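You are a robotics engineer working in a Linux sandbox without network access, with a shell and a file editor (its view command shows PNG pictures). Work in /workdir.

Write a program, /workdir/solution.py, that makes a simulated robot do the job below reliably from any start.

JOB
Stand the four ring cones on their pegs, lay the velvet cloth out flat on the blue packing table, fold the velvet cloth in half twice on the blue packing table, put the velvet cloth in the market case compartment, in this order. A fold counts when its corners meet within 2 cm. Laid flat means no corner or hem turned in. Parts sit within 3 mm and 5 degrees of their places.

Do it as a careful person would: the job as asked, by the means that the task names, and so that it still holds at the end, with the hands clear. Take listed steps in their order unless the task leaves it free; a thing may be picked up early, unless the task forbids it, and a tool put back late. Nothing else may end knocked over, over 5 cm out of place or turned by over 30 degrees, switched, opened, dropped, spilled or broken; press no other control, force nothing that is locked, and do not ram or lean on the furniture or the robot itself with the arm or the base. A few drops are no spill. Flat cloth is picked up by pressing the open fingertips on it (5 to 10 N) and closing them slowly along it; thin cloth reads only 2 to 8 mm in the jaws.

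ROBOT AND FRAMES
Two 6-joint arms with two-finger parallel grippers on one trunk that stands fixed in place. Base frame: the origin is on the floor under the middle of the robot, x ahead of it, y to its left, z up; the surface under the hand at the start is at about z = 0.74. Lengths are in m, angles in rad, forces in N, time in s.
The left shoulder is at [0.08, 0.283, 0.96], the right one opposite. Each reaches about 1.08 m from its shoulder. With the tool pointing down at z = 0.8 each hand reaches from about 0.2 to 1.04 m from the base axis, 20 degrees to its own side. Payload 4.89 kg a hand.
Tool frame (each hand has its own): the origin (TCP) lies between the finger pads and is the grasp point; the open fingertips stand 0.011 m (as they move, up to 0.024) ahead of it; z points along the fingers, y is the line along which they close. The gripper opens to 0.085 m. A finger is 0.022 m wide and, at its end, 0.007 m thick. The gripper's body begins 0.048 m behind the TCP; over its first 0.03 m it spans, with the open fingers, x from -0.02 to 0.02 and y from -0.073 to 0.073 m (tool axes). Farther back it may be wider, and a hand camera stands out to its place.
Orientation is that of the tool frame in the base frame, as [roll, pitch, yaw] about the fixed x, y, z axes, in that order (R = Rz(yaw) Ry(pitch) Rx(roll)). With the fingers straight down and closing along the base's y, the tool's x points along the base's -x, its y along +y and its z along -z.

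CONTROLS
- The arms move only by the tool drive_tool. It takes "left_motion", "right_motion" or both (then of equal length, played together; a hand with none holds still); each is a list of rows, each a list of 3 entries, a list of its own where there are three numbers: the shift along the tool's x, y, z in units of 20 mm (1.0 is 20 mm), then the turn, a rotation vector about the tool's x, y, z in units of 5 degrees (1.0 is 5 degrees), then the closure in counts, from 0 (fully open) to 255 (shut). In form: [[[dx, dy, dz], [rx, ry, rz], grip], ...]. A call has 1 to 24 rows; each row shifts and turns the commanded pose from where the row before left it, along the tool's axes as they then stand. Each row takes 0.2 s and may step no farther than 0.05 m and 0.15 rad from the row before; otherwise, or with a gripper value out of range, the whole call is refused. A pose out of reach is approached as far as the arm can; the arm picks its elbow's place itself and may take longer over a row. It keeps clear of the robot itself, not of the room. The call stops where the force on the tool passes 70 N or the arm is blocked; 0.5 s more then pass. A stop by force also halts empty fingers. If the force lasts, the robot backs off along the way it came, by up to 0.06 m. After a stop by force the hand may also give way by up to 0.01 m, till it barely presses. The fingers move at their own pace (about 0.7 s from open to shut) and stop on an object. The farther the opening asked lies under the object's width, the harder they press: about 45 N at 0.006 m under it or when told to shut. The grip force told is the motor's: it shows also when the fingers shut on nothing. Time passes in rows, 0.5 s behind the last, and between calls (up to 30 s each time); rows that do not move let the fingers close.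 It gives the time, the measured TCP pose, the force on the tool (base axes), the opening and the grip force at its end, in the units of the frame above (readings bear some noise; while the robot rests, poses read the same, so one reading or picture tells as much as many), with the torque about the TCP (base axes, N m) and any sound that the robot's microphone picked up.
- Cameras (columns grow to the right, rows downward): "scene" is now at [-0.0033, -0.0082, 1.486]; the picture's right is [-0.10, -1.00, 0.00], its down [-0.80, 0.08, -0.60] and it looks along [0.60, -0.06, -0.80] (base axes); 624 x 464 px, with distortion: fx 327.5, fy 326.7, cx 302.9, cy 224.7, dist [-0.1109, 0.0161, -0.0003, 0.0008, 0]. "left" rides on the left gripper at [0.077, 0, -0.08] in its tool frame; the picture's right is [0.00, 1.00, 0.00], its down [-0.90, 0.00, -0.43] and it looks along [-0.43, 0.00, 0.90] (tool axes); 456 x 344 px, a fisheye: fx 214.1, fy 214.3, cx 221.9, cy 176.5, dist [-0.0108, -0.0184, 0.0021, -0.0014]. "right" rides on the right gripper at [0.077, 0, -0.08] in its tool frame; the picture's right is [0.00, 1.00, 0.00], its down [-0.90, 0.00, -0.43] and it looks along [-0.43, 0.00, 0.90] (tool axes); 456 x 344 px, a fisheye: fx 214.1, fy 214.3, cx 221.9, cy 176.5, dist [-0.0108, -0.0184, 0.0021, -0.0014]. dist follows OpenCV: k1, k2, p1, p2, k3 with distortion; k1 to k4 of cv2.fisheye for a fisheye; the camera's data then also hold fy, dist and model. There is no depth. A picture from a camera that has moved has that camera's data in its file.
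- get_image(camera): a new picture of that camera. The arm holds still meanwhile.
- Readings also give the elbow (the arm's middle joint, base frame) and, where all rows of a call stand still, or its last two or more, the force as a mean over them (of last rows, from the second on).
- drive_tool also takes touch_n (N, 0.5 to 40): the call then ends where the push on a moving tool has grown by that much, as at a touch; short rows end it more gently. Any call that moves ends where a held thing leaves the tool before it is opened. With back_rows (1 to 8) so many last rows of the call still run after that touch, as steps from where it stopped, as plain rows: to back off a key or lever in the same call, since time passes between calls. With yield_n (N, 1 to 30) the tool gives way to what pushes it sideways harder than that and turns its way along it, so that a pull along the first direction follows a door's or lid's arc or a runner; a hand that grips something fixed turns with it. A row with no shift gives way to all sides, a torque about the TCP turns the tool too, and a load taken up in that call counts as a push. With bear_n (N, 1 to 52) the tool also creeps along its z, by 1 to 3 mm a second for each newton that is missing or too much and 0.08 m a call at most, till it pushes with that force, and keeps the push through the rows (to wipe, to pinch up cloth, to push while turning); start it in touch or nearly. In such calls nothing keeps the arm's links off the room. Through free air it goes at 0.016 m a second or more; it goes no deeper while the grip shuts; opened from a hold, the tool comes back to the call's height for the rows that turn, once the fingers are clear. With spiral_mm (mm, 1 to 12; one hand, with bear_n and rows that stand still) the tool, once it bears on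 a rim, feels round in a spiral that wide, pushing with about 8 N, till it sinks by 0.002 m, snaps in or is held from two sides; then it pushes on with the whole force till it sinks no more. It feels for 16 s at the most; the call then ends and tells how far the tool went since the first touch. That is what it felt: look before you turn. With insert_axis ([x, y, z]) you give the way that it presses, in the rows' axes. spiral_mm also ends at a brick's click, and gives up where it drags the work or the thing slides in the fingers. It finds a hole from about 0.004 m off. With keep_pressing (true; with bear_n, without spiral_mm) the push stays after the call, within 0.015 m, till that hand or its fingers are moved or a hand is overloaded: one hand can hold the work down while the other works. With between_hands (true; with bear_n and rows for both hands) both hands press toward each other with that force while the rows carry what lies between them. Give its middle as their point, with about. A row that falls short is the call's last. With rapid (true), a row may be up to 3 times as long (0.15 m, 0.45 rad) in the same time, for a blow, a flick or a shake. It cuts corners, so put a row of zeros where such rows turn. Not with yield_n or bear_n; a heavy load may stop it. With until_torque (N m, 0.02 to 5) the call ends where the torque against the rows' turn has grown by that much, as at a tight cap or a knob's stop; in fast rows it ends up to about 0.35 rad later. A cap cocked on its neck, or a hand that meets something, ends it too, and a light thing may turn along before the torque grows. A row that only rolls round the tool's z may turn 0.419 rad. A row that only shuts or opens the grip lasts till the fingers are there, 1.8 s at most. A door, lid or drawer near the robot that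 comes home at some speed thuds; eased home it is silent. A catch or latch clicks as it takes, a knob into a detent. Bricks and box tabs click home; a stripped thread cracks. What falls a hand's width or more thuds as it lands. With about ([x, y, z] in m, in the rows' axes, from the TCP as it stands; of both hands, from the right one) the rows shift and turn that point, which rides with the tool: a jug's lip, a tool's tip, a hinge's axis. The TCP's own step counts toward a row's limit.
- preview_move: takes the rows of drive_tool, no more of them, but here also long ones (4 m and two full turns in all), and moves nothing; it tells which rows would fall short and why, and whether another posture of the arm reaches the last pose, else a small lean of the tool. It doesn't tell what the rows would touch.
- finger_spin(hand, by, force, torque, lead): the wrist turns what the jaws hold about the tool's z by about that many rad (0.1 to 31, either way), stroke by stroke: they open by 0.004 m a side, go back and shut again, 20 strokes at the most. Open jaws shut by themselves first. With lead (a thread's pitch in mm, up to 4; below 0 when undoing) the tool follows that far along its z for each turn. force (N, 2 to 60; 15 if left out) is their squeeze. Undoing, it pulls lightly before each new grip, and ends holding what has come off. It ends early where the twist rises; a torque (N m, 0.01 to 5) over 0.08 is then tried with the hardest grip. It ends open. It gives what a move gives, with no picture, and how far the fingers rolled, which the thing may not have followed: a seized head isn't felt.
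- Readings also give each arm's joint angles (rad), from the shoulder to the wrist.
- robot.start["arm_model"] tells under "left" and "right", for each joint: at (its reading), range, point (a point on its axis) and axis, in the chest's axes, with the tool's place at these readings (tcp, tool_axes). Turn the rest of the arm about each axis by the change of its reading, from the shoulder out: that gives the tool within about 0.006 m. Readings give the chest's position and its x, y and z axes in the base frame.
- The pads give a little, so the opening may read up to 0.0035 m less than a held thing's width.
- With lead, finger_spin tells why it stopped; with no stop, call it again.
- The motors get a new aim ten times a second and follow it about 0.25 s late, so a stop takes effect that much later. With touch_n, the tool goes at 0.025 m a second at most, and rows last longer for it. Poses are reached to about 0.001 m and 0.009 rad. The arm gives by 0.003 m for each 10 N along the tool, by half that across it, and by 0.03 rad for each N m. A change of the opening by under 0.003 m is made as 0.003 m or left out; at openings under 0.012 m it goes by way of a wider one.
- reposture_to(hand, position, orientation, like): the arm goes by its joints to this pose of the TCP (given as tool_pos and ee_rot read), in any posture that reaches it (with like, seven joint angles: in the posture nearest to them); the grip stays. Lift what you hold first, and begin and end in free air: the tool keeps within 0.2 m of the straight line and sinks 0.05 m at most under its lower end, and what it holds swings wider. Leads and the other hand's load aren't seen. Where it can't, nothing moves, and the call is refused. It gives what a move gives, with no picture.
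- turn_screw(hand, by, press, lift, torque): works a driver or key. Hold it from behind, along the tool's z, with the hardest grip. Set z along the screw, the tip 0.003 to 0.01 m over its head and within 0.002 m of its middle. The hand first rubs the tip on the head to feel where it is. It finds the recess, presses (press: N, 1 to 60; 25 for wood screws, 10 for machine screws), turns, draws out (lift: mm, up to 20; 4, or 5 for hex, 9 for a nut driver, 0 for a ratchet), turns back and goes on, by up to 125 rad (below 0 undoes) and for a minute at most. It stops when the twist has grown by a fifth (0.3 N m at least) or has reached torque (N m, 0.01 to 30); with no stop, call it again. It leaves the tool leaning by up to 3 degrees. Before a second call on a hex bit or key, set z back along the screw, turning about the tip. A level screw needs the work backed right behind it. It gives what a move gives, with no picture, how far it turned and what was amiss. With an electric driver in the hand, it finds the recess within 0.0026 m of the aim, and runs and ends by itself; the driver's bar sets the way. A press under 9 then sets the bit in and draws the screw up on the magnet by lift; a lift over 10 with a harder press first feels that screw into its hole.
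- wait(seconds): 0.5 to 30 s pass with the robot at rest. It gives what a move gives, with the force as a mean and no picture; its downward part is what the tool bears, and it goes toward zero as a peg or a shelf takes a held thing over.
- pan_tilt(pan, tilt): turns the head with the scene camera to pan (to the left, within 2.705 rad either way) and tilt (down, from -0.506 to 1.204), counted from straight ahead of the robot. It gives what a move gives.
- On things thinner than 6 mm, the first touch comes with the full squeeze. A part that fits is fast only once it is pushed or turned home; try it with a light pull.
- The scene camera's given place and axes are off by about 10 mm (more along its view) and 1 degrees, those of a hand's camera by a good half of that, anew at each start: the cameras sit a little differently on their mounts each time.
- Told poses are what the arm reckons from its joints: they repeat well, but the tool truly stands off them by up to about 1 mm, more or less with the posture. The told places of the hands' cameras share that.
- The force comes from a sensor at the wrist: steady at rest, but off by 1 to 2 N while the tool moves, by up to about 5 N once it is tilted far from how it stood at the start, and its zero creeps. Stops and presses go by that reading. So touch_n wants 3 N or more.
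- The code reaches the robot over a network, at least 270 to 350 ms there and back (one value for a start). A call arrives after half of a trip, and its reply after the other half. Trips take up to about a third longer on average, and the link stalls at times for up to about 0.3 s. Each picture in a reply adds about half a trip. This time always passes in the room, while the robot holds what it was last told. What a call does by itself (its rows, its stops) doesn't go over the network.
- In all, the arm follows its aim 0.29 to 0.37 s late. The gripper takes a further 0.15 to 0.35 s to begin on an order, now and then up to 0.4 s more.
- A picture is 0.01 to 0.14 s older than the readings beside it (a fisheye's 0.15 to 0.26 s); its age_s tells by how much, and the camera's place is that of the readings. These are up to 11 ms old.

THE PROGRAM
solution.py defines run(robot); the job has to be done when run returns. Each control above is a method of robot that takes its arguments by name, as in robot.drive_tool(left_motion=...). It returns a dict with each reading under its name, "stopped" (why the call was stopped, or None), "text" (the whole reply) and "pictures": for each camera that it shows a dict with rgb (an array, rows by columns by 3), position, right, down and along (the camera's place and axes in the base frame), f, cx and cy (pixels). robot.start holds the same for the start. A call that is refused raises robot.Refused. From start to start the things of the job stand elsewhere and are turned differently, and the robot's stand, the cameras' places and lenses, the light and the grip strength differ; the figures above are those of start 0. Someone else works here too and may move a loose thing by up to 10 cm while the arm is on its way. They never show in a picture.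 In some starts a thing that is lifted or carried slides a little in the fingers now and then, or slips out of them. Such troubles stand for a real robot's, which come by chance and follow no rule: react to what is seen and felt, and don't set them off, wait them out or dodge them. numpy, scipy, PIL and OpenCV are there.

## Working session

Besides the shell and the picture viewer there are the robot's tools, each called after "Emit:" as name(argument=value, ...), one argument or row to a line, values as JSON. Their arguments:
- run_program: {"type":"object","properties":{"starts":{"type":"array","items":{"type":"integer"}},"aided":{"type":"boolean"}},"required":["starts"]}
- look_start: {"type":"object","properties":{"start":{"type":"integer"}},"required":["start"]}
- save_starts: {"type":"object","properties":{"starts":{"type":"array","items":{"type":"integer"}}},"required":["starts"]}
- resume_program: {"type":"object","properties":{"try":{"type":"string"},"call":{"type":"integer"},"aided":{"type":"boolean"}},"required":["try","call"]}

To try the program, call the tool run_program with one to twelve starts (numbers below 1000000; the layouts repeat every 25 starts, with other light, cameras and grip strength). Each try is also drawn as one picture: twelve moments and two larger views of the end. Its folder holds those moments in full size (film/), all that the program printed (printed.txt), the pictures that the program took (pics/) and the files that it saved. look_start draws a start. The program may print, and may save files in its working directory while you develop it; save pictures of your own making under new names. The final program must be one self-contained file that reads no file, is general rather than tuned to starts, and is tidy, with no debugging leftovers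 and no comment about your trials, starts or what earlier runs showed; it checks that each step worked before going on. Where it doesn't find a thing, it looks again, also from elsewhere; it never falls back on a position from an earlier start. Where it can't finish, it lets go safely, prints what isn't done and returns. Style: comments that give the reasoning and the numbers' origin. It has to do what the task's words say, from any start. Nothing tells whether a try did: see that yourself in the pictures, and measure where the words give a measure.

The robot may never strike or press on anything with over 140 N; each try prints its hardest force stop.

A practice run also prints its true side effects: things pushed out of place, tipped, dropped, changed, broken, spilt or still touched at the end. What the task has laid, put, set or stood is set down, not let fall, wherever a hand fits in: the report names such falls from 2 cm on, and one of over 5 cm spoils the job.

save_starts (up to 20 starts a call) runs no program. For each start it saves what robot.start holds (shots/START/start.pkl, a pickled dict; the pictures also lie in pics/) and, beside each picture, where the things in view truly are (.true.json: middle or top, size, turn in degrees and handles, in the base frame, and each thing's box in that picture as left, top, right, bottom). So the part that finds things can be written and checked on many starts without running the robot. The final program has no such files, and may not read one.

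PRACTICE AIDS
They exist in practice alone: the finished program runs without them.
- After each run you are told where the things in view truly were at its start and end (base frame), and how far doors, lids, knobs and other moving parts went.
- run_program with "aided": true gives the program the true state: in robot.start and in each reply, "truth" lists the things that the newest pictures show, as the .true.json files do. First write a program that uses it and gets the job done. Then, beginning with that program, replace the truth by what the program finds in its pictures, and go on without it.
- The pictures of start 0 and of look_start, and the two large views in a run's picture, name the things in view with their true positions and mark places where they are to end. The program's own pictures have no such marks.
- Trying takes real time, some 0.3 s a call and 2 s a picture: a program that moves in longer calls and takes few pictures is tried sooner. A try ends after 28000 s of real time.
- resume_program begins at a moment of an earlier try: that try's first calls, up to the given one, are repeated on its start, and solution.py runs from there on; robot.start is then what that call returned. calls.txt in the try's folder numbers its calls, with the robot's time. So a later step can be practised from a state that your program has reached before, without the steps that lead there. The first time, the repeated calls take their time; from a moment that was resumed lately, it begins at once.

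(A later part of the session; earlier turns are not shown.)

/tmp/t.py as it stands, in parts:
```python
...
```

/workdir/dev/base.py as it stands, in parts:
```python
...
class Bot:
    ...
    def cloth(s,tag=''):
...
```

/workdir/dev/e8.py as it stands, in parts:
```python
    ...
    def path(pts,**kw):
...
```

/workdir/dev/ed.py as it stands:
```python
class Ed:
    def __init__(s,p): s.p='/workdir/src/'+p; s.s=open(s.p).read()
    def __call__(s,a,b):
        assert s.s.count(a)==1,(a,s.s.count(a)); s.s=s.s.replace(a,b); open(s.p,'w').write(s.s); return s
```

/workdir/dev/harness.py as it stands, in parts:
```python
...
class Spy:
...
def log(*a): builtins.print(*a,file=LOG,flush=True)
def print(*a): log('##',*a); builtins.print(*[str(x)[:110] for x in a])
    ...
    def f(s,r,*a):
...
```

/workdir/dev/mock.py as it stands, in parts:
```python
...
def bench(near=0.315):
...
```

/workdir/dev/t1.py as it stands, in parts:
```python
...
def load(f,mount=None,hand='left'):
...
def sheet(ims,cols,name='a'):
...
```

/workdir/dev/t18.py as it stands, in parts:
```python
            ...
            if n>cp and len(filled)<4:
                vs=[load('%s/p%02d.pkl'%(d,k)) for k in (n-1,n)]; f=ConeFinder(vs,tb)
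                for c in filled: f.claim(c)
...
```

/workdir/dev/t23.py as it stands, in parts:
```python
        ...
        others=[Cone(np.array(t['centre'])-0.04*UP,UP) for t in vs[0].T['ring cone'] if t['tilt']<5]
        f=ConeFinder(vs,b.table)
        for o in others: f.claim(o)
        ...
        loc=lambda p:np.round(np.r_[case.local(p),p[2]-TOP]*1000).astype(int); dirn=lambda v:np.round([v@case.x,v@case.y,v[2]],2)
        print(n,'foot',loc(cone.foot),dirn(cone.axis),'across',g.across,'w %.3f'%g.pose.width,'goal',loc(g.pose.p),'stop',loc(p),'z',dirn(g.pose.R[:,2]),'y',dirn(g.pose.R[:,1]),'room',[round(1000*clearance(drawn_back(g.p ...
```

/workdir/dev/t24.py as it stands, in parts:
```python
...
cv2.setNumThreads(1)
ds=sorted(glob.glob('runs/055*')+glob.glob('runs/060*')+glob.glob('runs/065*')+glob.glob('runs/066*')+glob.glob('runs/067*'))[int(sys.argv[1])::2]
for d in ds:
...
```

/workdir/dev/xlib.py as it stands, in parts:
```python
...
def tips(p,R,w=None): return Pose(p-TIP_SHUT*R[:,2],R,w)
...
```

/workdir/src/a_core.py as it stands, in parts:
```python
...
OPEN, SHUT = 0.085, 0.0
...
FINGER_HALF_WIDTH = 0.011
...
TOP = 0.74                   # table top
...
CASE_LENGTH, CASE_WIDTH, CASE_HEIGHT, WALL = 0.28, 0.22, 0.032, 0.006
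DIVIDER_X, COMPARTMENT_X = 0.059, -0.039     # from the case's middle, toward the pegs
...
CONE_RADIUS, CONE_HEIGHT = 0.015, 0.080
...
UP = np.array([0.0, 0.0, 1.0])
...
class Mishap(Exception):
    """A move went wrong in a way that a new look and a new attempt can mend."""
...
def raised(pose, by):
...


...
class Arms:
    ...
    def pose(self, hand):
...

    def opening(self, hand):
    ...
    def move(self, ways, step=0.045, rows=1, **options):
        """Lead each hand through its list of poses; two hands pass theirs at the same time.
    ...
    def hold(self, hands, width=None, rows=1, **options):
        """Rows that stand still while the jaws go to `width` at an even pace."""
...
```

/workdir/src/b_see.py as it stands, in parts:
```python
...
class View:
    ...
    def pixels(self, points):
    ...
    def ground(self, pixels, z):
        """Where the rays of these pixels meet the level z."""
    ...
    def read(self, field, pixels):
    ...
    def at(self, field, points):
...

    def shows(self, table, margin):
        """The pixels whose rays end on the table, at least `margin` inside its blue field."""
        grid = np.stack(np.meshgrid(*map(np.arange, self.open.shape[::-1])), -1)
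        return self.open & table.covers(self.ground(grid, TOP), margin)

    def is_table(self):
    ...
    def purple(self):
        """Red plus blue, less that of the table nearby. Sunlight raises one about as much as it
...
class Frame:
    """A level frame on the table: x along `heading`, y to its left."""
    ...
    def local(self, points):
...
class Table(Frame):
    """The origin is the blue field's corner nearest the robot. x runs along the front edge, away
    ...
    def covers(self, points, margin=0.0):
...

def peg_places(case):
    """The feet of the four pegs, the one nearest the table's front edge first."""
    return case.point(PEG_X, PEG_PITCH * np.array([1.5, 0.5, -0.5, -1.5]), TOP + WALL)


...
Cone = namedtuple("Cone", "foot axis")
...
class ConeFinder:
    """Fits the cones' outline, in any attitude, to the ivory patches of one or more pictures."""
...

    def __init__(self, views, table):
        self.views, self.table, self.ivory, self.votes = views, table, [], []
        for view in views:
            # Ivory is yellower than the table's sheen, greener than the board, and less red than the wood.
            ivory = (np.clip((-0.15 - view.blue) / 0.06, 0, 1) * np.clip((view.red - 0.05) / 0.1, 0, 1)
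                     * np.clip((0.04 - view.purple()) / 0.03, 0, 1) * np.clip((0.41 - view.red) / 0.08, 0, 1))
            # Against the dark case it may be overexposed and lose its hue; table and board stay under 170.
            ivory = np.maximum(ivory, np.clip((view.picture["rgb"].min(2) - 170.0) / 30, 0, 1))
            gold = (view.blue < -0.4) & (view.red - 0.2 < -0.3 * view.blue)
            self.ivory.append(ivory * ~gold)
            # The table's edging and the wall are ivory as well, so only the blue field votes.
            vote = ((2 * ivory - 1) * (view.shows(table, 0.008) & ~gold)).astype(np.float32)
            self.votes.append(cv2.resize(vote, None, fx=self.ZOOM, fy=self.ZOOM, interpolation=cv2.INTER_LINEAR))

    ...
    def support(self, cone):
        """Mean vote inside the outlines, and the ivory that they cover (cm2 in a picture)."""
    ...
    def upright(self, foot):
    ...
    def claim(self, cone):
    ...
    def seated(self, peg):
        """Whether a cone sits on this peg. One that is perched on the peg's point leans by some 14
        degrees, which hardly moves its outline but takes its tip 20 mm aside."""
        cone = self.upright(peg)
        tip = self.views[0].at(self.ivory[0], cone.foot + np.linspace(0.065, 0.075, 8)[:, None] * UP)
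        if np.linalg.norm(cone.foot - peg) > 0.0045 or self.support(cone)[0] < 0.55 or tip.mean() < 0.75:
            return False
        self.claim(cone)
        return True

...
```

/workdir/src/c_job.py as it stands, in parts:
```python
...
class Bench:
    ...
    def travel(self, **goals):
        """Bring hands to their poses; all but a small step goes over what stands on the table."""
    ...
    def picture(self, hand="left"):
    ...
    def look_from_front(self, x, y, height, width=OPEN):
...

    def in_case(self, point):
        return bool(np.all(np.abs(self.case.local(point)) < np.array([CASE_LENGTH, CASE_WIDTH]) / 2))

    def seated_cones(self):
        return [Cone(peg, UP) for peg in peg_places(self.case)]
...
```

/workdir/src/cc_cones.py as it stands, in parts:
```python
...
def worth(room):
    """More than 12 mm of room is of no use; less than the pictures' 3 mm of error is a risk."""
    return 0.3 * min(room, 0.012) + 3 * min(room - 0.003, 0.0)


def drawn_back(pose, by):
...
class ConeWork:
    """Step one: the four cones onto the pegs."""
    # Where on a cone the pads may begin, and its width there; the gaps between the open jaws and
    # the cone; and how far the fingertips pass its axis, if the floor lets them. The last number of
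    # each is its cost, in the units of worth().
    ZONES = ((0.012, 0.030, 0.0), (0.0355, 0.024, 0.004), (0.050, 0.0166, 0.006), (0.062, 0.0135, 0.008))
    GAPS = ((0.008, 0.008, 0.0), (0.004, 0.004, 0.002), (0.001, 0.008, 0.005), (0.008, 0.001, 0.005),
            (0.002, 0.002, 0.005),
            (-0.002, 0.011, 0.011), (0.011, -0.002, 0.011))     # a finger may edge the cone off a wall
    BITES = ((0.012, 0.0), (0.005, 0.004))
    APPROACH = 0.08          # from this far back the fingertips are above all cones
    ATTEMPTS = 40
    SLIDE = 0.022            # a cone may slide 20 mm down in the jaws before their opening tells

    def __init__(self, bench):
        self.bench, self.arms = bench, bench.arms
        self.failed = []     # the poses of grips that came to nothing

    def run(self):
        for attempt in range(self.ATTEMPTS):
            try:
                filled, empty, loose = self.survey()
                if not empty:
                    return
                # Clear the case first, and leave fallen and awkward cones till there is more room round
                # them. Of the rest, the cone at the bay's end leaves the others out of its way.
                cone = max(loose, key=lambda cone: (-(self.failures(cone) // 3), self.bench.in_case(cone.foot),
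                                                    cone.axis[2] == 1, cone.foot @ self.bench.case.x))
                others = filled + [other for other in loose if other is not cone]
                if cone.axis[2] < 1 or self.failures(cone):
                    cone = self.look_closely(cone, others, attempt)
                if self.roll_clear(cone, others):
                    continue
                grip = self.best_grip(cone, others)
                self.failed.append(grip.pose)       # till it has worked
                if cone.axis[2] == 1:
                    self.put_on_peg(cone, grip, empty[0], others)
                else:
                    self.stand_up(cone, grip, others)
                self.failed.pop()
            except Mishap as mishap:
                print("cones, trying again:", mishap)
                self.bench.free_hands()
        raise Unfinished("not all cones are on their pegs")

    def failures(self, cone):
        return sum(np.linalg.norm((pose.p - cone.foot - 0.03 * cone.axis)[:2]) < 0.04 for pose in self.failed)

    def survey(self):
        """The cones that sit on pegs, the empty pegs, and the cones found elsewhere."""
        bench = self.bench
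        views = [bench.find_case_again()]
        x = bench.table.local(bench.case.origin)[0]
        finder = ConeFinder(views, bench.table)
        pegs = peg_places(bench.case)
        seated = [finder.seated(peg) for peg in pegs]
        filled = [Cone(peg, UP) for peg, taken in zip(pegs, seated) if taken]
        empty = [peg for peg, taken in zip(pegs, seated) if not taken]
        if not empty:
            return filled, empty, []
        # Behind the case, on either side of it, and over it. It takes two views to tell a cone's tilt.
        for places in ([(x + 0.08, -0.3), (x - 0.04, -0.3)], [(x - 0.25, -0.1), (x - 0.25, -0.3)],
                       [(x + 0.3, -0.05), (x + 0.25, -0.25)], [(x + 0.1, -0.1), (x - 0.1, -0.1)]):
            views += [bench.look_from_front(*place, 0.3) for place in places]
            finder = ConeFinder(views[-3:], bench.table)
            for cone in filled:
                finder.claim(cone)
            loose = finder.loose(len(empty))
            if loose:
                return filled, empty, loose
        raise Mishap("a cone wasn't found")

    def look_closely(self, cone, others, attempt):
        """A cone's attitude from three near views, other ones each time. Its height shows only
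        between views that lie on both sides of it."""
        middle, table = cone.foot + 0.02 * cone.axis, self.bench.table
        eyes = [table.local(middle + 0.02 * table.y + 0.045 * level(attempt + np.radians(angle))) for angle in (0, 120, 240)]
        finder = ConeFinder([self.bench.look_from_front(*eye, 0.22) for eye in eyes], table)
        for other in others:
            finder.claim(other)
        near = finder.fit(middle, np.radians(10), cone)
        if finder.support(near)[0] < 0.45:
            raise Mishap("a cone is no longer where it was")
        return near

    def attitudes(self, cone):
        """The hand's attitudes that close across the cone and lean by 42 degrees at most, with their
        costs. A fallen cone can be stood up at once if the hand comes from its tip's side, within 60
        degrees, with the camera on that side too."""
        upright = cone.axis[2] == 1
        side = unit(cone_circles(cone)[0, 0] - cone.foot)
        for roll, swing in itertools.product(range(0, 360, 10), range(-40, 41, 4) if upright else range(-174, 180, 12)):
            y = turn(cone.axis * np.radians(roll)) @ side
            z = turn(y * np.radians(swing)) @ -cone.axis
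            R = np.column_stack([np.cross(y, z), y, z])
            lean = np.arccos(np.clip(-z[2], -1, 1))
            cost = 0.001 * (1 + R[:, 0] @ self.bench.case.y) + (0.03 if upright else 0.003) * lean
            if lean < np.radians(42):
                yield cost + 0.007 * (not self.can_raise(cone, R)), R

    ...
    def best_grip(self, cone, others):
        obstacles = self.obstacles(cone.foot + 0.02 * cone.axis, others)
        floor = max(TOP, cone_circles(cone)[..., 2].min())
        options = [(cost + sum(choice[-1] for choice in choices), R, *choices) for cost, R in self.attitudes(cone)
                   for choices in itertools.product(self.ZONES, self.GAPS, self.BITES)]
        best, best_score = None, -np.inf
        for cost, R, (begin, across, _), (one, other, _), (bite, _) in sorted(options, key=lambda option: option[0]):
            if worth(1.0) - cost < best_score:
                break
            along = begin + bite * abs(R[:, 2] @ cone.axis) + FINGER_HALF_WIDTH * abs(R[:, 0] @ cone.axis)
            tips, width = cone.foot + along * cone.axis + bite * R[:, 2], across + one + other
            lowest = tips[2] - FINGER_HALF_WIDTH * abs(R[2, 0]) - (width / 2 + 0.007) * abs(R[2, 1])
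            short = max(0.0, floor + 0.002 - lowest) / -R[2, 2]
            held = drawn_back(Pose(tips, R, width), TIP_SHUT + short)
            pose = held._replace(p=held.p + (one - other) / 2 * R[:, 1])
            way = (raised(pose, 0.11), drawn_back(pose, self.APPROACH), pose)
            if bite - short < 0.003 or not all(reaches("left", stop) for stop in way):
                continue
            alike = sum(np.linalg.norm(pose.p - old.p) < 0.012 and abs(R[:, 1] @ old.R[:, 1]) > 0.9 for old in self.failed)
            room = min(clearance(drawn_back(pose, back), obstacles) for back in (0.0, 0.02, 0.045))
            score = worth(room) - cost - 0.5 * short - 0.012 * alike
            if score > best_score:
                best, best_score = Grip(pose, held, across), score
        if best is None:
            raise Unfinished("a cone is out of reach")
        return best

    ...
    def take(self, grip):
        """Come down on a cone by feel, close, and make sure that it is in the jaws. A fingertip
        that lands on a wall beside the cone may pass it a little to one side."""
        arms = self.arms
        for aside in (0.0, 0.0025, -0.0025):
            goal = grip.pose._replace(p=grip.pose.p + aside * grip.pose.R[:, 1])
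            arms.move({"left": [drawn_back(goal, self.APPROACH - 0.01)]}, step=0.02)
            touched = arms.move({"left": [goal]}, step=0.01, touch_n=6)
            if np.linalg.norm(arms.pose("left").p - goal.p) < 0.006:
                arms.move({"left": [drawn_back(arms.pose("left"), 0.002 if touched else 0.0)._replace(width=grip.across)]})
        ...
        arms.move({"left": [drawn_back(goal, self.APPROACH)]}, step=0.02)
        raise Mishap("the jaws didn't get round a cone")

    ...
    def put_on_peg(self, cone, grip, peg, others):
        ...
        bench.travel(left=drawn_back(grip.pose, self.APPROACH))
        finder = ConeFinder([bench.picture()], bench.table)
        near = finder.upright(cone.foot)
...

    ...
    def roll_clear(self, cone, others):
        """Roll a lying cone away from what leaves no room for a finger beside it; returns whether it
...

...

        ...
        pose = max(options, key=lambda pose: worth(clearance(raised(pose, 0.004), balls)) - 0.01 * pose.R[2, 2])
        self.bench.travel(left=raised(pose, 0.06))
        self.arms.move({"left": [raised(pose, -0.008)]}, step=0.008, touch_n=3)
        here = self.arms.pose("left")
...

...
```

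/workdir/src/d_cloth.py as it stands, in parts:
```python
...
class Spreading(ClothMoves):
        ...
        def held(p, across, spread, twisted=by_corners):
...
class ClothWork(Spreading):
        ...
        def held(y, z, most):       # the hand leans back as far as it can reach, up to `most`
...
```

View /workdir/view/a.png

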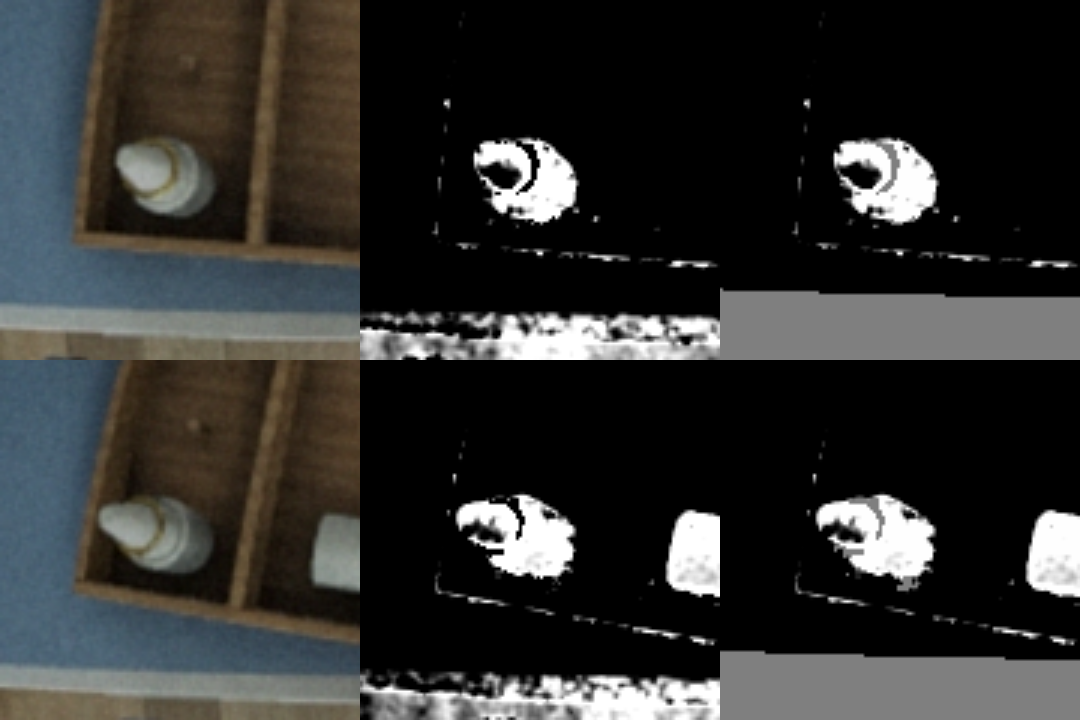

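```bash
cd /workdir; cat >> /tmp/t.py <<'E'
v=load(d+'/p46.pkl'); f=ConeFinder([v],tb)
case=Frame(*map(float,[m for m in (re.match(r'## case \[([^\]]*)\] table \[([^\]]*)\].*pic (\d+)',l) for l in L) if m and m[3]=='47'][0][1].split())); peg=peg_places(case)[0]
P=peg+np.linspace(0.04,0.08,9)[:,None]*UP
for n,fl in (('red',v.red),('blue',v.blue),('purple',v.purple()),('sum',v.red+v.blue),('bright',v.bright),('min',v.picture['rgb'].min(2))): print(n,v.at(fl,P))
ims=[v.picture['rgb'][:,:,::-1],cv2.applyColorMap(np.clip(128+v.purple()*1000,0,255).astype(np.uint8),2),cv2.applyColorMap(np.clip(128+(v.red+v.blue)*1000,0,255).astype(np.uint8),2),(v.is_table()*255).astype(np.uint8)[...,None].repeat(3,2)]
sheet(ims,2)
E
python3 /tmp/t.py | tail -6
```

```text
red [0.2397 0.2393 0.2365 0.2339 0.233  0.2392 0.2387 0.2231 0.2245]
blue [-0.2002 -0.198  -0.2001 -0.1992 -0.2027 -0.2002 -0.2091 -0.2331 -0.2289]
purple [ 0.034   0.0362  0.0316  0.0303  0.0262  0.0352  0.0262 -0.013  -0.0072]
sum [ 0.0395  0.0414  0.0364  0.0347  0.0303  0.039   0.0296 -0.0099 -0.0044]
bright [0.512  0.5235 0.5361 0.5243 0.5147 0.509  0.4834 0.4484 0.4209]
min [154.0989 157.174  159.8133 156.4322 154.3085 156.5323 149.3366 138.3903 137.1602]
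```

View /workdir/view/a.png

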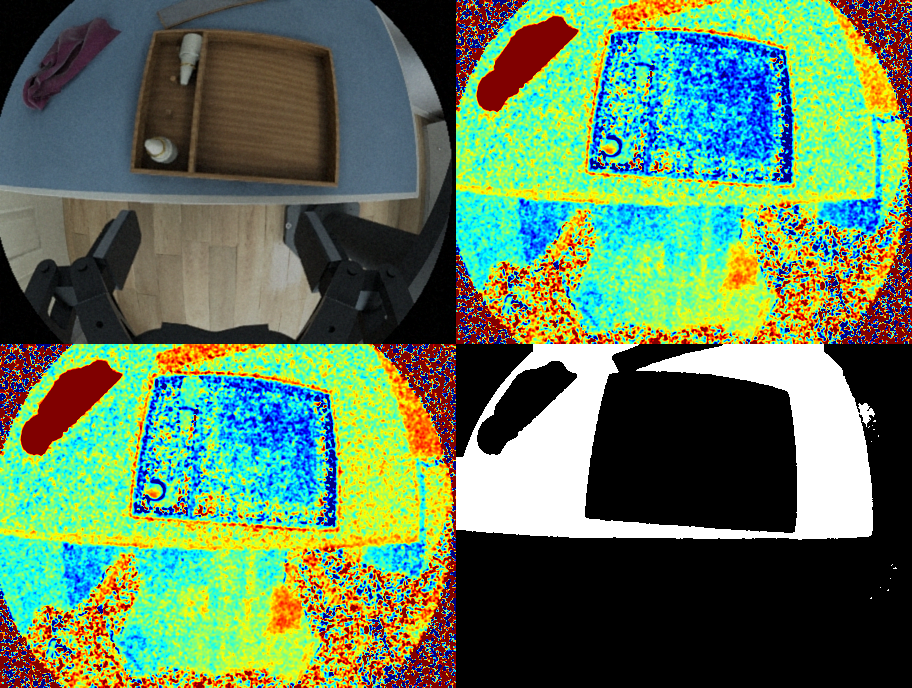

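```bash
cd /workdir; grep -n "ConeFinder(\|\.shows(\|in_case(" src/*.py; python3 - <<'E'
import sys; sys.path.insert(0,'dev')
from ed import Ed
e=Ed('b_see.py')
e('''    def shows(self, table, margin):
        """The pixels whose rays end on the table, at least `margin` inside its blue field."""
        grid = np.stack(np.meshgrid(*map(np.arange, self.open.shape[::-1])), -1)
        return self.open & table.covers(self.ground(grid, TOP), margin)
''','''    def all_ground(self, z):
        return self.ground(np.stack(np.meshgrid(*map(np.arange, self.open.shape[::-1])), -1), z)

    def shows(self, table, margin):
        """The pixels whose rays end on the table, at least `margin` inside its blue field."""
        return self.open & table.covers(self.all_ground(TOP), margin)
''')
e('''def peg_places(case):''','''def in_case(case, points):
    return np.all(np.abs(case.local(points)) < np.array([CASE_LENGTH, CASE_WIDTH]) / 2, axis=-1)


def peg_places(case):''')
e('''    def __init__(self, views, table):
        self.views, self.table, self.ivory, self.votes = views, table, [], []
        for view in views:
            # Ivory is yellower than the table's sheen, greener than the board, and less red than the wood.
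            ivory = (np.clip((-0.15 - view.blue) / 0.06, 0, 1) * np.clip((view.red - 0.05) / 0.1, 0, 1)
                     * np.clip((0.04 - view.purple()) / 0.03, 0, 1) * np.clip((0.41 - view.red) / 0.08, 0, 1))
            # Against the dark case it may be overexposed and lose its hue; table and board stay under 170.
            ivory = np.maximum(ivory, np.clip((view.picture["rgb"].min(2) - 170.0) / 30, 0, 1))
            gold = (view.blue < -0.4) & (view.red - 0.2 < -0.3 * view.blue)
            self.ivory.append(ivory * ~gold)
''','''    def __init__(self, views, table, case):
        self.views, self.table, self.pale, self.votes = views, table, [], []
        for view in views:
            # Ivory is yellower than the table's sheen and less red than the wood. Against the dark
            # case it may be overexposed and lose its hue; table and board stay under 170.
            pale = (np.clip((-0.15 - view.blue) / 0.06, 0, 1) * np.clip((view.red - 0.05) / 0.1, 0, 1)
                    * np.clip((0.41 - view.red) / 0.08, 0, 1))
            glaring = np.clip((view.picture["rgb"].min(2) - 170.0) / 30, 0, 1)
            gold = (view.blue < -0.4) & (view.red - 0.2 < -0.3 * view.blue)
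            self.pale.append(np.maximum(pale, glaring) * ~gold)
            # Outside the case it must also be greener than the board.
            no_board = np.clip((0.04 - view.purple()) / 0.03, 0, 1)
            no_board[in_case(case, view.all_ground(TOP + CASE_HEIGHT))] = 1
            ivory = np.maximum(pale * no_board, glaring)
''')
e("tip = self.views[0].at(self.ivory[0], cone","tip = self.views[0].at(self.pale[0], cone")
e=Ed('c_job.py')
e('''    def in_case(self, point):
        return bool(np.all(np.abs(self.case.local(point)) < np.array([CASE_LENGTH, CASE_WIDTH]) / 2))

''','''    def cone_finder(self, views):
        return ConeFinder(views, self.table, self.case)

''')
e=Ed('cc_cones.py')
e("ZONES = ((0.012, 0.030, 0.0), (0.0355, 0.024, 0.004), (0.050, 0.0166, 0.006), (0.062, 0.0135, 0.008))",
"""ZONES = ((0.012, 0.030, 0.0), (0.023, 0.030, 0.004), (-0.009, 0.030, 0.004), (0.0355, 0.024, 0.005),
             (0.050, 0.0166, 0.007))""")
e("""            (0.002, 0.002, 0.005),
""","")
e("BITES = ((0.012, 0.0), (0.005, 0.004))","BITES = ((0.012, 0.0), (0.005, 0.004), (0.0, 0.006))")
e('''    return 0.3 * min(room, 0.012) + 3 * min(room - 0.003, 0.0)''','''    return 0.3 * min(room, 0.012) + 3 * min(room - 0.003, 0.0) + 5 * min(room, 0.0)''')
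a=e.s.index("                # Clear the case first"); b=e.s.index("                grip = self.best_grip(cone, others)\n                self.failed")
e(e.s[a:b],'''                # Clear the pegs' bay first, then the compartment, and leave fallen and awkward cones till there
                # is more room round them. Of the rest, the one at the bay's end leaves the others out of its way.
                cone = max(loose, key=lambda cone: (self.in_bay(cone), -(self.failures(cone) // 3),
                                                    in_case(self.bench.case, cone.foot), cone.axis[2] == 1,
                                                    cone.foot @ self.bench.case.x))
                others = filled + [other for other in loose if other is not cone]
                if cone.axis[2] < 1 or self.failures(cone) or self.in_bay(cone):
                    cone = self.look_closely(cone, others, attempt)
                if self.failures(cone) % 2 and self.roll_clear(cone, others):
                    continue
''')
e('''    def failures(self, cone):''','''    def in_bay(self, cone):
        middle = cone.foot + 0.02 * cone.axis
        return bool(in_case(self.bench.case, middle) and self.bench.case.local(middle)[0] > DIVIDER_X - CONE_RADIUS / 2)

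    def failures(self, cone):''')
e("finder = ConeFinder(views, bench.table)","finder = bench.cone_finder(views)")
e("""            return filled, empty, []
""","""            return filled, empty, []
        perched = [Cone(peg, UP) for peg in empty if finder.support(Cone(peg, UP))[0] > 0]
""")
e("finder = ConeFinder(views[-3:], bench.table)","finder = bench.cone_finder(views[-3:])")
e("""            if loose:
                return filled, empty, loose""","""            if not any(map(self.in_bay, loose)):        # the hand may have hidden the bay in these views
                loose += perched
            if loose:
                return filled, empty, loose""")
e("finder = ConeFinder([self.bench.look_from_front(*eye, 0.22) for eye in eyes], table)","finder = self.bench.cone_finder([self.bench.look_from_front(*eye, 0.22) for eye in eyes])")
e("finder = ConeFinder([bench.picture()], bench.table)","finder = bench.cone_finder([bench.picture()])")
e("""        for roll, swing in itertools.product(range(0, 360, 10), range(-40, 41, 4) if upright else range(-174, 180, 12)):""",
"""        # A cone that lies against a wall is best taken rolled by 36 degrees: one fingertip then just
        # clears the wall's top and the other the floor.
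        steps = (range(0, 360, 10), range(-40, 41, 4)) if upright else (range(0, 360, 12), range(-174, 180, 12))
        for roll, swing in itertools.product(*steps):""")
e("""            lowest = tips[2] - FINGER_HALF_WIDTH * abs(R[2, 0]) - (width / 2 + 0.007) * abs(R[2, 1])
""","""            aside = (one - other) / 2 * R[:, 1]
            lowest = (tips + aside)[2] - FINGER_HALF_WIDTH * abs(R[2, 0]) - (width / 2 + 0.007) * abs(R[2, 1])
""")
e("pose = held._replace(p=held.p + (one - other) / 2 * R[:, 1])","pose = held._replace(p=held.p + aside)")
e("if bite - short < 0.003 or not","if bite - short < -0.0015 or not")
a=e.s.index('        """Come down on a cone by feel'); b=e.s.index('''        raise Mishap("the jaws didn't get round''')
e(e.s[a:b],'''        """Come down on a cone by feel, close, and make sure that it is in the jaws."""
        arms = self.arms
        arms.move({"left": [drawn_back(grip.pose, self.APPROACH - 0.01)]})
        touched = arms.move({"left": [grip.pose]}, step=0.01, touch_n=6)
        if np.linalg.norm(arms.pose("left").p - grip.pose.p) < 0.006:
            arms.move({"left": [drawn_back(arms.pose("left"), 0.001 if touched else 0.0)._replace(width=grip.across)]})
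            arms.hold(["left"], SHUT)
            if abs(arms.opening("left") - grip.across) < (0.004 if grip.across > 0.025 else 0.008):
                return
            arms.hold(["left"], grip.pose.width)
        arms.move({"left": [drawn_back(grip.pose, self.APPROACH)]}, step=0.02)
''')
e("""        self.bench.travel(left=raised(pose, 0.06))
""","""        self.failed.append(pose)        # it may be stuck, so a grip is tried next in any case
        self.bench.travel(left=raised(pose, 0.06))
""")
E
grep -n "ConeFinder(\|in_case(" src/*.py; grep -n "worth(" src/d_cloth.py
```

```text
src/b_see.py:236:    wood = view.is_wood() & view.shows(table, -RIM)        # the floor is wooden too
src/b_see.py:316:            vote = ((2 * ivory - 1) * (view.shows(table, 0.008) & ~gold)).astype(np.float32)
src/c_job.py:103:    def in_case(self, point):
src/cc_cones.py:42:                cone = max(loose, key=lambda cone: (-(self.failures(cone) // 3), self.bench.in_case(cone.foot),
src/cc_cones.py:69:        finder = ConeFinder(views, bench.table)
src/cc_cones.py:80:            finder = ConeFinder(views[-3:], bench.table)
src/cc_cones.py:93:        finder = ConeFinder([self.bench.look_from_front(*eye, 0.22) for eye in eyes], table)
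src/cc_cones.py:206:        finder = ConeFinder([bench.picture()], bench.table)
src/d_cloth.py:23:        if self.seen is not None and self.bench.in_case(self.seen.middle):
src/d_cloth.py:453:        elif sum(bench.in_case(point) for point in cloth.points) > 100:
src/d_cloth.py:454:            self.fetch(cloth, sorted(cloth.corners(), key=lambda corner: bench.in_case(corner.point)))
src/d_cloth.py:465:        width, length = np.array(cloth.size()) - 0.007 * self.bench.in_case(cloth.middle)
src/b_see.py:275:def in_case(case, points):
src/b_see.py:323:            no_board[in_case(case, view.all_ground(TOP + CASE_HEIGHT))] = 1
src/c_job.py:104:        return ConeFinder(views, self.table, self.case)
src/cc_cones.py:43:                                                    in_case(self.bench.case, cone.foot), cone.axis[2] == 1,
src/cc_cones.py:64:        return bool(in_case(self.bench.case, middle) and self.bench.case.local(middle)[0] > DIVIDER_X - CONE_RADIUS / 2)
src/d_cloth.py:23:        if self.seen is not None and self.bench.in_case(self.seen.middle):
src/d_cloth.py:453:        elif sum(bench.in_case(point) for point in cloth.points) > 100:
src/d_cloth.py:454:            self.fetch(cloth, sorted(cloth.corners(), key=lambda corner: bench.in_case(corner.point)))
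src/d_cloth.py:465:        width, length = np.array(cloth.size()) - 0.007 * self.bench.in_case(cloth.middle)
```

```bash
cd /workdir; python3 - <<'E'
import sys; sys.path.insert(0,'dev')
from ed import Ed
e=Ed('d_cloth.py')
e("self.bench.in_case(self.seen.middle)","in_case(self.bench.case, self.seen.middle)")
e("sum(bench.in_case(point) for point in cloth.points) > 100","in_case(bench.case, cloth.points).sum() > 100")
e("bench.in_case(corner.point)","in_case(bench.case, corner.point)")
e("self.bench.in_case(cloth.middle)","in_case(self.bench.case, cloth.middle)")
E
sed -i 's/ConeFinder(\[v\],tb)/ConeFinder([v],tb,case)/; s/ConeFinder(vs,tb)/ConeFinder(vs,tb,case)/; s/ConeFinder(vs,b.table)/ConeFinder(vs,b.table,b.case)/; s/f.ivory\[0\]/f.pale[0]/' dev/t18.py dev/t22.py dev/t23.py dev/t24.py
sed -i "s/+glob.glob('runs\/067\*'))/+glob.glob('runs\/067*')+glob.glob('runs\/068*')+glob.glob('runs\/069*'))/" dev/t24.py
sed -i 's/round(1000\*clearance(drawn_back(g.pose,x),ob),1)/float(round(1000*clearance(drawn_back(g.pose,x),ob),1))/' dev/t23.py
(time python3 dev/t23.py 067_start1015 10 70 > /tmp/b0 & python3 dev/t23.py 069_start1018 20 45 > /tmp/b1; wait); cat /tmp/b0 /tmp/b1
(python3 dev/t24.py 0 > /tmp/a0 & python3 dev/t24.py 1 > /tmp/a1; wait); cat /tmp/a0 /tmp/a1 | cut -c1-250 | awk '{print}' | grep -E "\(|0\.[0-8][0-9]? *\] |\[ 0"
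```

```text
14 foot [ 79 -95  21] [-0.03  1.    0.  ] across 0.03 w 0.046 goal [ 88 -61  43] stop [ 89 -22  51] z [-0.41 -0.01 -0.91] y [-0.91 -0.03  0.41] room [-0.6, 4.9, 13.8, 14.4, 20.5] [-3.9, -0.1, -1.9]
20 foot [ 80 -96  21] [-0.04  1.    0.  ] across 0.024 w 0.033 goal [ 87 -49  44] stop [ 89 -50  49] z [-0.59 -0.02 -0.81] y [-0.81 -0.03  0.59] room [1.7, 4.5, 11.5, 19.6, 20.3] [-1.0, -0.5, 0.2]
26 foot [ 78 -96  21] [0.02 1.   0.  ] across 0.0166 w 0.026 goal [ 86 -40  44] stop [74 -1 60] z [ 0.    0.21 -0.98] y [-1.    0.02 -0.  ] room [1.1, 1.1, 7.7, 16.8, 31.4] [-2.1, 0.9, -0.8]
32 foot [ 79 -96  21] [0.01 1.   0.  ] across 0.03 w 0.046 goal [ 89 -89  44] stop [ 80 -32 210] z [-0.4  -0.2  -0.89] y [-0.91  0.01  0.41] room [-0.9, 1.6, 3.8, 10.6, 19.0] [0.6, -1.1, 0.4]
38 foot [ 79 -95  21] [0.02 1.   0.  ] across 0.03 w 0.046 goal [ 89 -62  43] stop [ 74 -35  57] z [-0.41  0.01 -0.91] y [-0.91  0.02  0.41] room [-0.1, 4.5, 13.3, 13.4, 20.1] [0.7, 1.8, 1.6]
59 foot [ 81 -97  21] [-0.09  1.    0.  ] across 0.03 w 0.046 goal [ 91 -97  44] stop [ 88 -77  51] z [-0.42  0.17 -0.89] y [-0.91 -0.08  0.41] room [-1.6, -1.2, -1.1, 3.9, 16.9] [-0.8, -0.7, 1.9]
65 foot [ 81 -97  21] [-0.1  1.   0. ] across 0.03 w 0.046 goal [ 88 -67  44] stop [ 91 -83 146] z [-0.42  0.17 -0.89] y [-0.91 -0.09  0.41] room [-0.6, 3.0, 11.8, 13.6, 18.8] [0.2, -1.5, 2.1]
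26 foot [78 62 21] [ 0.04 -1.    0.  ] across 0.0166 w 0.026 goal [ 88 -13  34] stop [78 46 60] z [-0.03  0.59 -0.81] y [-1.   -0.04  0.  ] room [2.3, 2.7, 3.5, 4.9, 14.5] [-0.3, 0.0, 1.6]
32 foot [79 62 21] [ 0.01 -1.    0.  ] across 0.0166 w 0.026 goal [89  1 36] stop [78 47 60] z [-0.21 -0.   -0.98] y [-0.98 -0.01  0.21] room [2.3, 2.3, 7.5, 16.8, 27.9] [0.6, 0.5, 1.7]
38 foot [78 61 21] [ 0.02 -1.    0.  ] across 0.0166 w 0.026 goal [ 90 -14  37] stop [79 45 59] z [-0.18  0.58 -0.79] y [-0.98 -0.02  0.21] room [2.1, 2.3, 4.7, 11.5, 23.2] [0.7, 0.5, 1.7]
44 foot [78 61 21] [ 0.01 -1.    0.  ] across 0.0166 w 0.026 goal [90  0 42] stop [78 46 60] z [-0.59 -0.   -0.81] y [-0.81 -0.01  0.59] room [2.1, 4.6, 13.4, 20.1, 20.6] [-0.1, -0.1, 1.4]
055_start29 [ 1.    0.99  1.   -1.36  0.86] 
065_start1057 [ 1.    1.    1.   -0.9   0.77] 
066_start1000 [ 0.99  0.98  1.   -1.74  0.93] 
066_start1005 [ 1.    1.    1.   -1.36  0.88] 
067_start1015 [ 0.53  0.62  0.56 -1.64  0.81] 
067_start1021 [ 1.    1.    1.   -1.66  0.92] [(20, 14, [0.01, 0.0, 0.03, -2.3, 0.59]), (25, 14, [0.02, 0.0, 0.06, -2.07, 0.61]), (30, 14, [0.02, 0.0, 0.05, -2.37, 0.62]), (34, 14, [0.02, 0.0, 0.04, -1.59, 0.63])]
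068_start1015 [ 0.93  0.93  0.98 -1.43  0.92] 
055_start44 [ 0.98  0.92  0.98 -1.54  0.92] 
060_start70 [ 1.    1.    1.   -1.38  0.87] 
065_start1068 [ 1.    1.    1.   -1.14  0.89] 
065_start1070 [ 1.    0.98  1.   -1.4   0.89] 
065_start70 [ 1.    1.    1.   -3.43  0.73] 
067_start1018 [ 1.    1.    1.   -2.23  0.97] [(15, 14, [0.0, 0.0, 0.77, -3.3, 0.93]), (20, 14, [0.54, 0.77, 0.37, -2.22, 0.91]), (25, 13, [0.35, 0.04, 0.08, -3.32, 0.92])]
real	1m0.445s
user	0m59.464s
sys	0m0.275s
```

```bash
cd /workdir; cat > /tmp/t.py <<'E'
import sys,re; sys.path.insert(0,'dev')
from t1 import *
ims=[]
for d in ('runs/067_start1015','runs/067_start1018','runs/067_start1021'):
  L=open(d+'/log.txt').read().split('\n')
  for l in L:
    m=re.match(r'## case \[([^\]]*)\] table \[([^\]]*)\].*pic (\d+)',l)
    if m and int(m[3])>6:
        case=Frame(*map(float,m[1].split())); tb=Table(*map(float,m[2].split())); cp=int(m[3])-1
        v=load('%s/p%02d.pkl'%(d,cp)); f=ConeFinder([v],tb,case)
        for k,peg in enumerate(peg_places(case)):
            cone=f.upright(peg); s=f.support(cone)[0]; P=cone.foot+np.linspace(0.065,0.075,8)[:,None]*UP
            if s<0.5 or np.linalg.norm(cone.foot-peg)>0.0045: continue
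            f.claim(cone); t=v.at(f.pale[0],P).mean()
            if t<0.93:
                print(d[-4:],cp,k,round(s,2),round(t,2),'red',v.at(v.red,P)[::3],'blue',v.at(v.blue,P)[::3],'bright',v.at(v.bright,P)[::3])
                x,y=v.pixels(peg).astype(int); im=cv2.resize(v.picture['rgb'][y-40:y+40,x-40:x+40,::-1],None,fx=3,fy=3,interpolation=2)
                for q in v.pixels(P[[0,-1]]): cv2.circle(im,tuple(((q-[x-40,y-40]+0.5)*3).astype(int).tolist()),1,(0,0,255),-1)
                ims.append(im)
sheet(ims[:20],5)
E
python3 /tmp/t.py
```

```text
1015 44 0 0.83 0.63 red [0.2357 0.2496 0.2504] blue [-0.1887 -0.1874 -0.1882] bright [0.5599 0.562  0.5595]
1015 49 0 0.87 0.82 red [0.2397 0.2378 0.2355] blue [-0.1966 -0.201  -0.1988] bright [0.5384 0.5371 0.533 ]
1015 49 1 0.89 0.7 red [0.2155 0.2229 0.2266] blue [-0.1943 -0.1874 -0.1941] bright [0.5122 0.5091 0.4962]
1015 54 0 0.87 0.83 red [0.2382 0.2441 0.2419] blue [-0.1969 -0.2    -0.2007] bright [0.5555 0.5358 0.5198]
1015 54 1 0.92 0.82 red [0.2327 0.2279 0.2249] blue [-0.1998 -0.1974 -0.2002] bright [0.5216 0.5242 0.4971]
1015 54 2 0.91 0.56 red [0.2332 0.2339 0.2203] blue [-0.1837 -0.1773 -0.1916] bright [0.5303 0.5274 0.5143]
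1015 60 0 0.87 0.91 red [0.2252 0.2317 0.233 ] blue [-0.2052 -0.2033 -0.2101] bright [0.5351 0.531  0.5227]
1015 60 1 0.94 0.88 red [0.2185 0.2121 0.2159] blue [-0.1952 -0.2018 -0.2089] bright [0.5    0.5102 0.4827]
1015 60 2 0.91 0.58 red [0.2317 0.2294 0.2222] blue [-0.1879 -0.179  -0.188 ] bright [0.5351 0.5234 0.4938]
1015 66 0 0.85 0.65 red [0.2468 0.2507 0.2435] blue [-0.1873 -0.1863 -0.1918] bright [0.5642 0.5657 0.5553]
1015 66 1 0.92 0.9 red [0.2136 0.2171 0.2189] blue [-0.208  -0.2013 -0.2049] bright [0.5117 0.5209 0.5128]
1015 66 2 0.91 0.68 red [0.2296 0.2271 0.2267] blue [-0.1924 -0.1847 -0.1948] bright [0.5316 0.5237 0.5166]
1015 72 0 0.83 0.66 red [0.2465 0.246  0.2359] blue [-0.1894 -0.1886 -0.1903] bright [0.5458 0.544  0.5407]
1015 72 1 0.91 0.89 red [0.215  0.2199 0.2224] blue [-0.2077 -0.2022 -0.2014] bright [0.5295 0.5154 0.4984]
1015 72 2 0.91 0.66 red [0.2313 0.2349 0.2372] blue [-0.185  -0.1894 -0.1916] bright [0.5521 0.5447 0.5302]
1015 78 0 0.84 0.62 red [0.2433 0.247  0.251 ] blue [-0.1895 -0.1871 -0.1847] bright [0.5663 0.5641 0.5416]
1015 78 1 0.9 0.78 red [0.2218 0.2172 0.2139] blue [-0.1897 -0.1942 -0.2041] bright [0.4771 0.5082 0.5026]
1015 78 2 0.89 0.71 red [0.2281 0.2316 0.2257] blue [-0.1949 -0.1892 -0.1928] bright [0.5308 0.527  0.534 ]
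1015 84 0 0.87 0.8 red [0.2453 0.2456 0.2398] blue [-0.1988 -0.1961 -0.1998] bright [0.5328 0.5404 0.5265]
1015 84 1 0.92 0.8 red [0.2101 0.211  0.2177] blue [-0.1997 -0.1982 -0.1958] bright [0.5029 0.4921 0.4809]
1015 84 2 0.9 0.78 red [0.2211 0.2249 0.2279] blue [-0.2021 -0.199  -0.1914] bright [0.5415 0.5334 0.5256]
1015 90 0 0.88 0.86 red [0.2417 0.2361 0.2316] blue [-0.1979 -0.1997 -0.2089] bright [0.5421 0.5505 0.5422]
1015 90 1 0.9 0.84 red [0.2194 0.2146 0.2063] blue [-0.1959 -0.198  -0.2059] bright [0.5041 0.5075 0.4682]
1015 90 2 0.89 0.82 red [0.2258 0.2254 0.2303] blue [-0.1961 -0.1984 -0.2023] bright [0.5293 0.5406 0.541 ]
1015 96 0 0.81 0.53 red [0.247  0.2488 0.2486] blue [-0.1788 -0.1807 -0.185 ] bright [0.5595 0.5526 0.5337]
1015 96 1 0.9 0.65 red [0.2217 0.2247 0.2318] blue [-0.1888 -0.185  -0.1902] bright [0.4997 0.5156 0.5009]
1015 96 2 0.91 0.74 red [0.217  0.2275 0.2282] blue [-0.1932 -0.1891 -0.2009] bright [0.5229 0.5235 0.5276]
1015 102 0 0.87 0.71 red [0.2412 0.2381 0.2398] blue [-0.1928 -0.1915 -0.1939] bright [0.5498 0.5444 0.5427]
1015 102 1 0.9 0.76 red [0.206  0.2068 0.2124] blue [-0.1941 -0.1937 -0.1972] bright [0.4989 0.5074 0.4905]
1015 102 2 0.91 0.63 red [0.2342 0.2405 0.2322] blue [-0.1917 -0.1836 -0.1891] bright [0.5295 0.5273 0.5382]
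1015 108 0 0.85 0.74 red [0.2417 0.24   0.2406] blue [-0.1908 -0.1926 -0.1983] bright [0.5656 0.5607 0.5449]
1015 108 1 0.94 0.89 red [0.2131 0.2179 0.2153] blue [-0.205  -0.1994 -0.2083] bright [0.4954 0.5069 0.4894]
1015 108 2 0.91 0.69 red [0.2345 0.2307 0.2303] blue [-0.1793 -0.1936 -0.1956] bright [0.5154 0.5291 0.5288]
1015 114 0 0.89 0.91 red [0.2408 0.2382 0.2362] blue [-0.2019 -0.2054 -0.2097] bright [0.5196 0.5118 0.4795]
1015 114 1 0.88 0.72 red [0.2125 0.2159 0.2183] blue [-0.1903 -0.1911 -0.1965] bright [0.514  0.4994 0.4784]
1015 114 2 0.92 0.71 red [0.2233 0.2245 0.2265] blue [-0.1958 -0.1902 -0.1921] bright [0.5471 0.5391 0.5268]
1015 120 0 0.86 0.61 red [0.2467 0.2441 0.2378] blue [-0.1811 -0.1842 -0.191 ] bright [0.5539 0.5548 0.5396]
1015 120 1 0.91 0.82 red [0.2229 0.2164 0.2128] blue [-0.1961 -0.1978 -0.2043] bright [0.4798 0.4932 0.5126]
1015 120 2 0.91 0.62 red [0.2285 0.2339 0.2305] blue [-0.1889 -0.1824 -0.1901] bright [0.5324 0.5222 0.5246]
1015 126 0 0.85 0.66 red [0.2375 0.2374 0.2387] blue [-0.1889 -0.1899 -0.1896] bright [0.5644 0.5627 0.5542]
1015 126 1 0.91 0.85 red [0.2284 0.2273 0.2239] blue [-0.1956 -0.198  -0.2085] bright [0.5233 0.5218 0.4944]
1015 126 2 0.9 0.58 red [0.2257 0.2277 0.2305] blue [-0.1898 -0.1836 -0.1828] bright [0.5251 0.5367 0.5431]
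1015 132 0 0.84 0.82 red [0.2357 0.2361 0.2356] blue [-0.1934 -0.1969 -0.2075] bright [0.5425 0.5381 0.5234]
1015 132 1 0.9 0.74 red [0.2164 0.2181 0.2253] blue [-0.1952 -0.1933 -0.1954] bright [0.5056 0.5056 0.4957]
1015 132 2 0.9 0.64 red [0.2323 0.2369 0.2351] blue [-0.1877 -0.1894 -0.1877] bright [0.5158 0.5186 0.5234]
1015 138 0 0.86 0.63 red [0.2445 0.2518 0.2523] blue [-0.1912 -0.1855 -0.1878] bright [0.5597 0.5515 0.5376]
1015 138 1 0.9 0.77 red [0.2176 0.2144 0.2191] blue [-0.1924 -0.1944 -0.2007] bright [0.4961 0.5046 0.4898]
1015 138 2 0.9 0.74 red [0.2399 0.2353 0.2404] blue [-0.1893 -0.195  -0.1962] bright [0.542  0.5399 0.5401]
1015 144 0 0.87 0.71 red [0.2444 0.2428 0.2349] blue [-0.1902 -0.1886 -0.1991] bright [0.548  0.5521 0.5441]
1015 144 1 0.88 0.83 red [0.2045 0.2094 0.2141] blue [-0.2074 -0.2007 -0.1922] bright [0.5122 0.4987 0.477 ]
1015 144 2 0.9 0.58 red [0.2299 0.2254 0.2267] blue [-0.1892 -0.1831 -0.1801] bright [0.5307 0.5222 0.5115]
1015 150 0 0.83 0.61 red [0.2498 0.2436 0.2385] blue [-0.1796 -0.184  -0.1933] bright [0.5446 0.5366 0.5264]
1015 150 1 0.89 0.75 red [0.2139 0.2167 0.2147] blue [-0.1935 -0.1901 -0.1996] bright [0.5115 0.5107 0.5061]
1015 150 2 0.89 0.6 red [0.2211 0.2224 0.237 ] blue [-0.185  -0.1873 -0.1851] bright [0.5259 0.5332 0.5253]
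1015 156 0 0.81 0.63 red [0.2354 0.236  0.2354] blue [-0.1867 -0.1852 -0.1901] bright [0.5503 0.5485 0.5393]
1015 156 1 0.88 0.77 red [0.2124 0.2155 0.2086] blue [-0.1907 -0.1923 -0.2037] bright [0.4832 0.4903 0.4774]
1015 156 2 0.89 0.64 red [0.2188 0.2235 0.2231] blue [-0.1921 -0.1852 -0.1884] bright [0.5125 0.5188 0.5316]
1018 15 0 0.93 0.0 red [0.3037 0.3076 0.3037] blue [-0.476  -0.5016 -0.5181] bright [0.1172 0.2    0.1311]
1018 20 0 0.91 0.54 red [0.3332 0.3489 0.3508] blue [-0.4689 -0.4935 -0.4762] bright [-0.1313 -0.1745 -0.226 ]
1018 25 0 0.92 0.35 red [0.2739 0.2857 0.2997] blue [-0.3518 -0.3988 -0.4333] bright [-0.0221  0.027   0.1168]
1021 20 1 0.59 0.01 red [0.4183 0.492  0.5015] blue [-0.6176 -0.6183 -0.5009] bright [-0.4526 -0.7925 -0.9151]
1021 25 1 0.61 0.02 red [0.3948 0.4654 0.4816] blue [-0.6056 -0.6093 -0.5158] bright [-0.4523 -0.7663 -0.8712]
1021 30 1 0.62 0.02 red [0.3742 0.4521 0.4831] blue [-0.5957 -0.6565 -0.5456] bright [-0.4118 -0.8032 -1.0685]
1021 34 1 0.63 0.02 red [0.4086 0.487  0.4844] blue [-0.5969 -0.6277 -0.5206] bright [-0.5471 -0.9275 -1.0543]
1021 39 1 0.65 0.05 red [0.382  0.458  0.4847] blue [-0.5263 -0.5818 -0.508 ] bright [-0.4917 -0.8925 -1.0755]
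```

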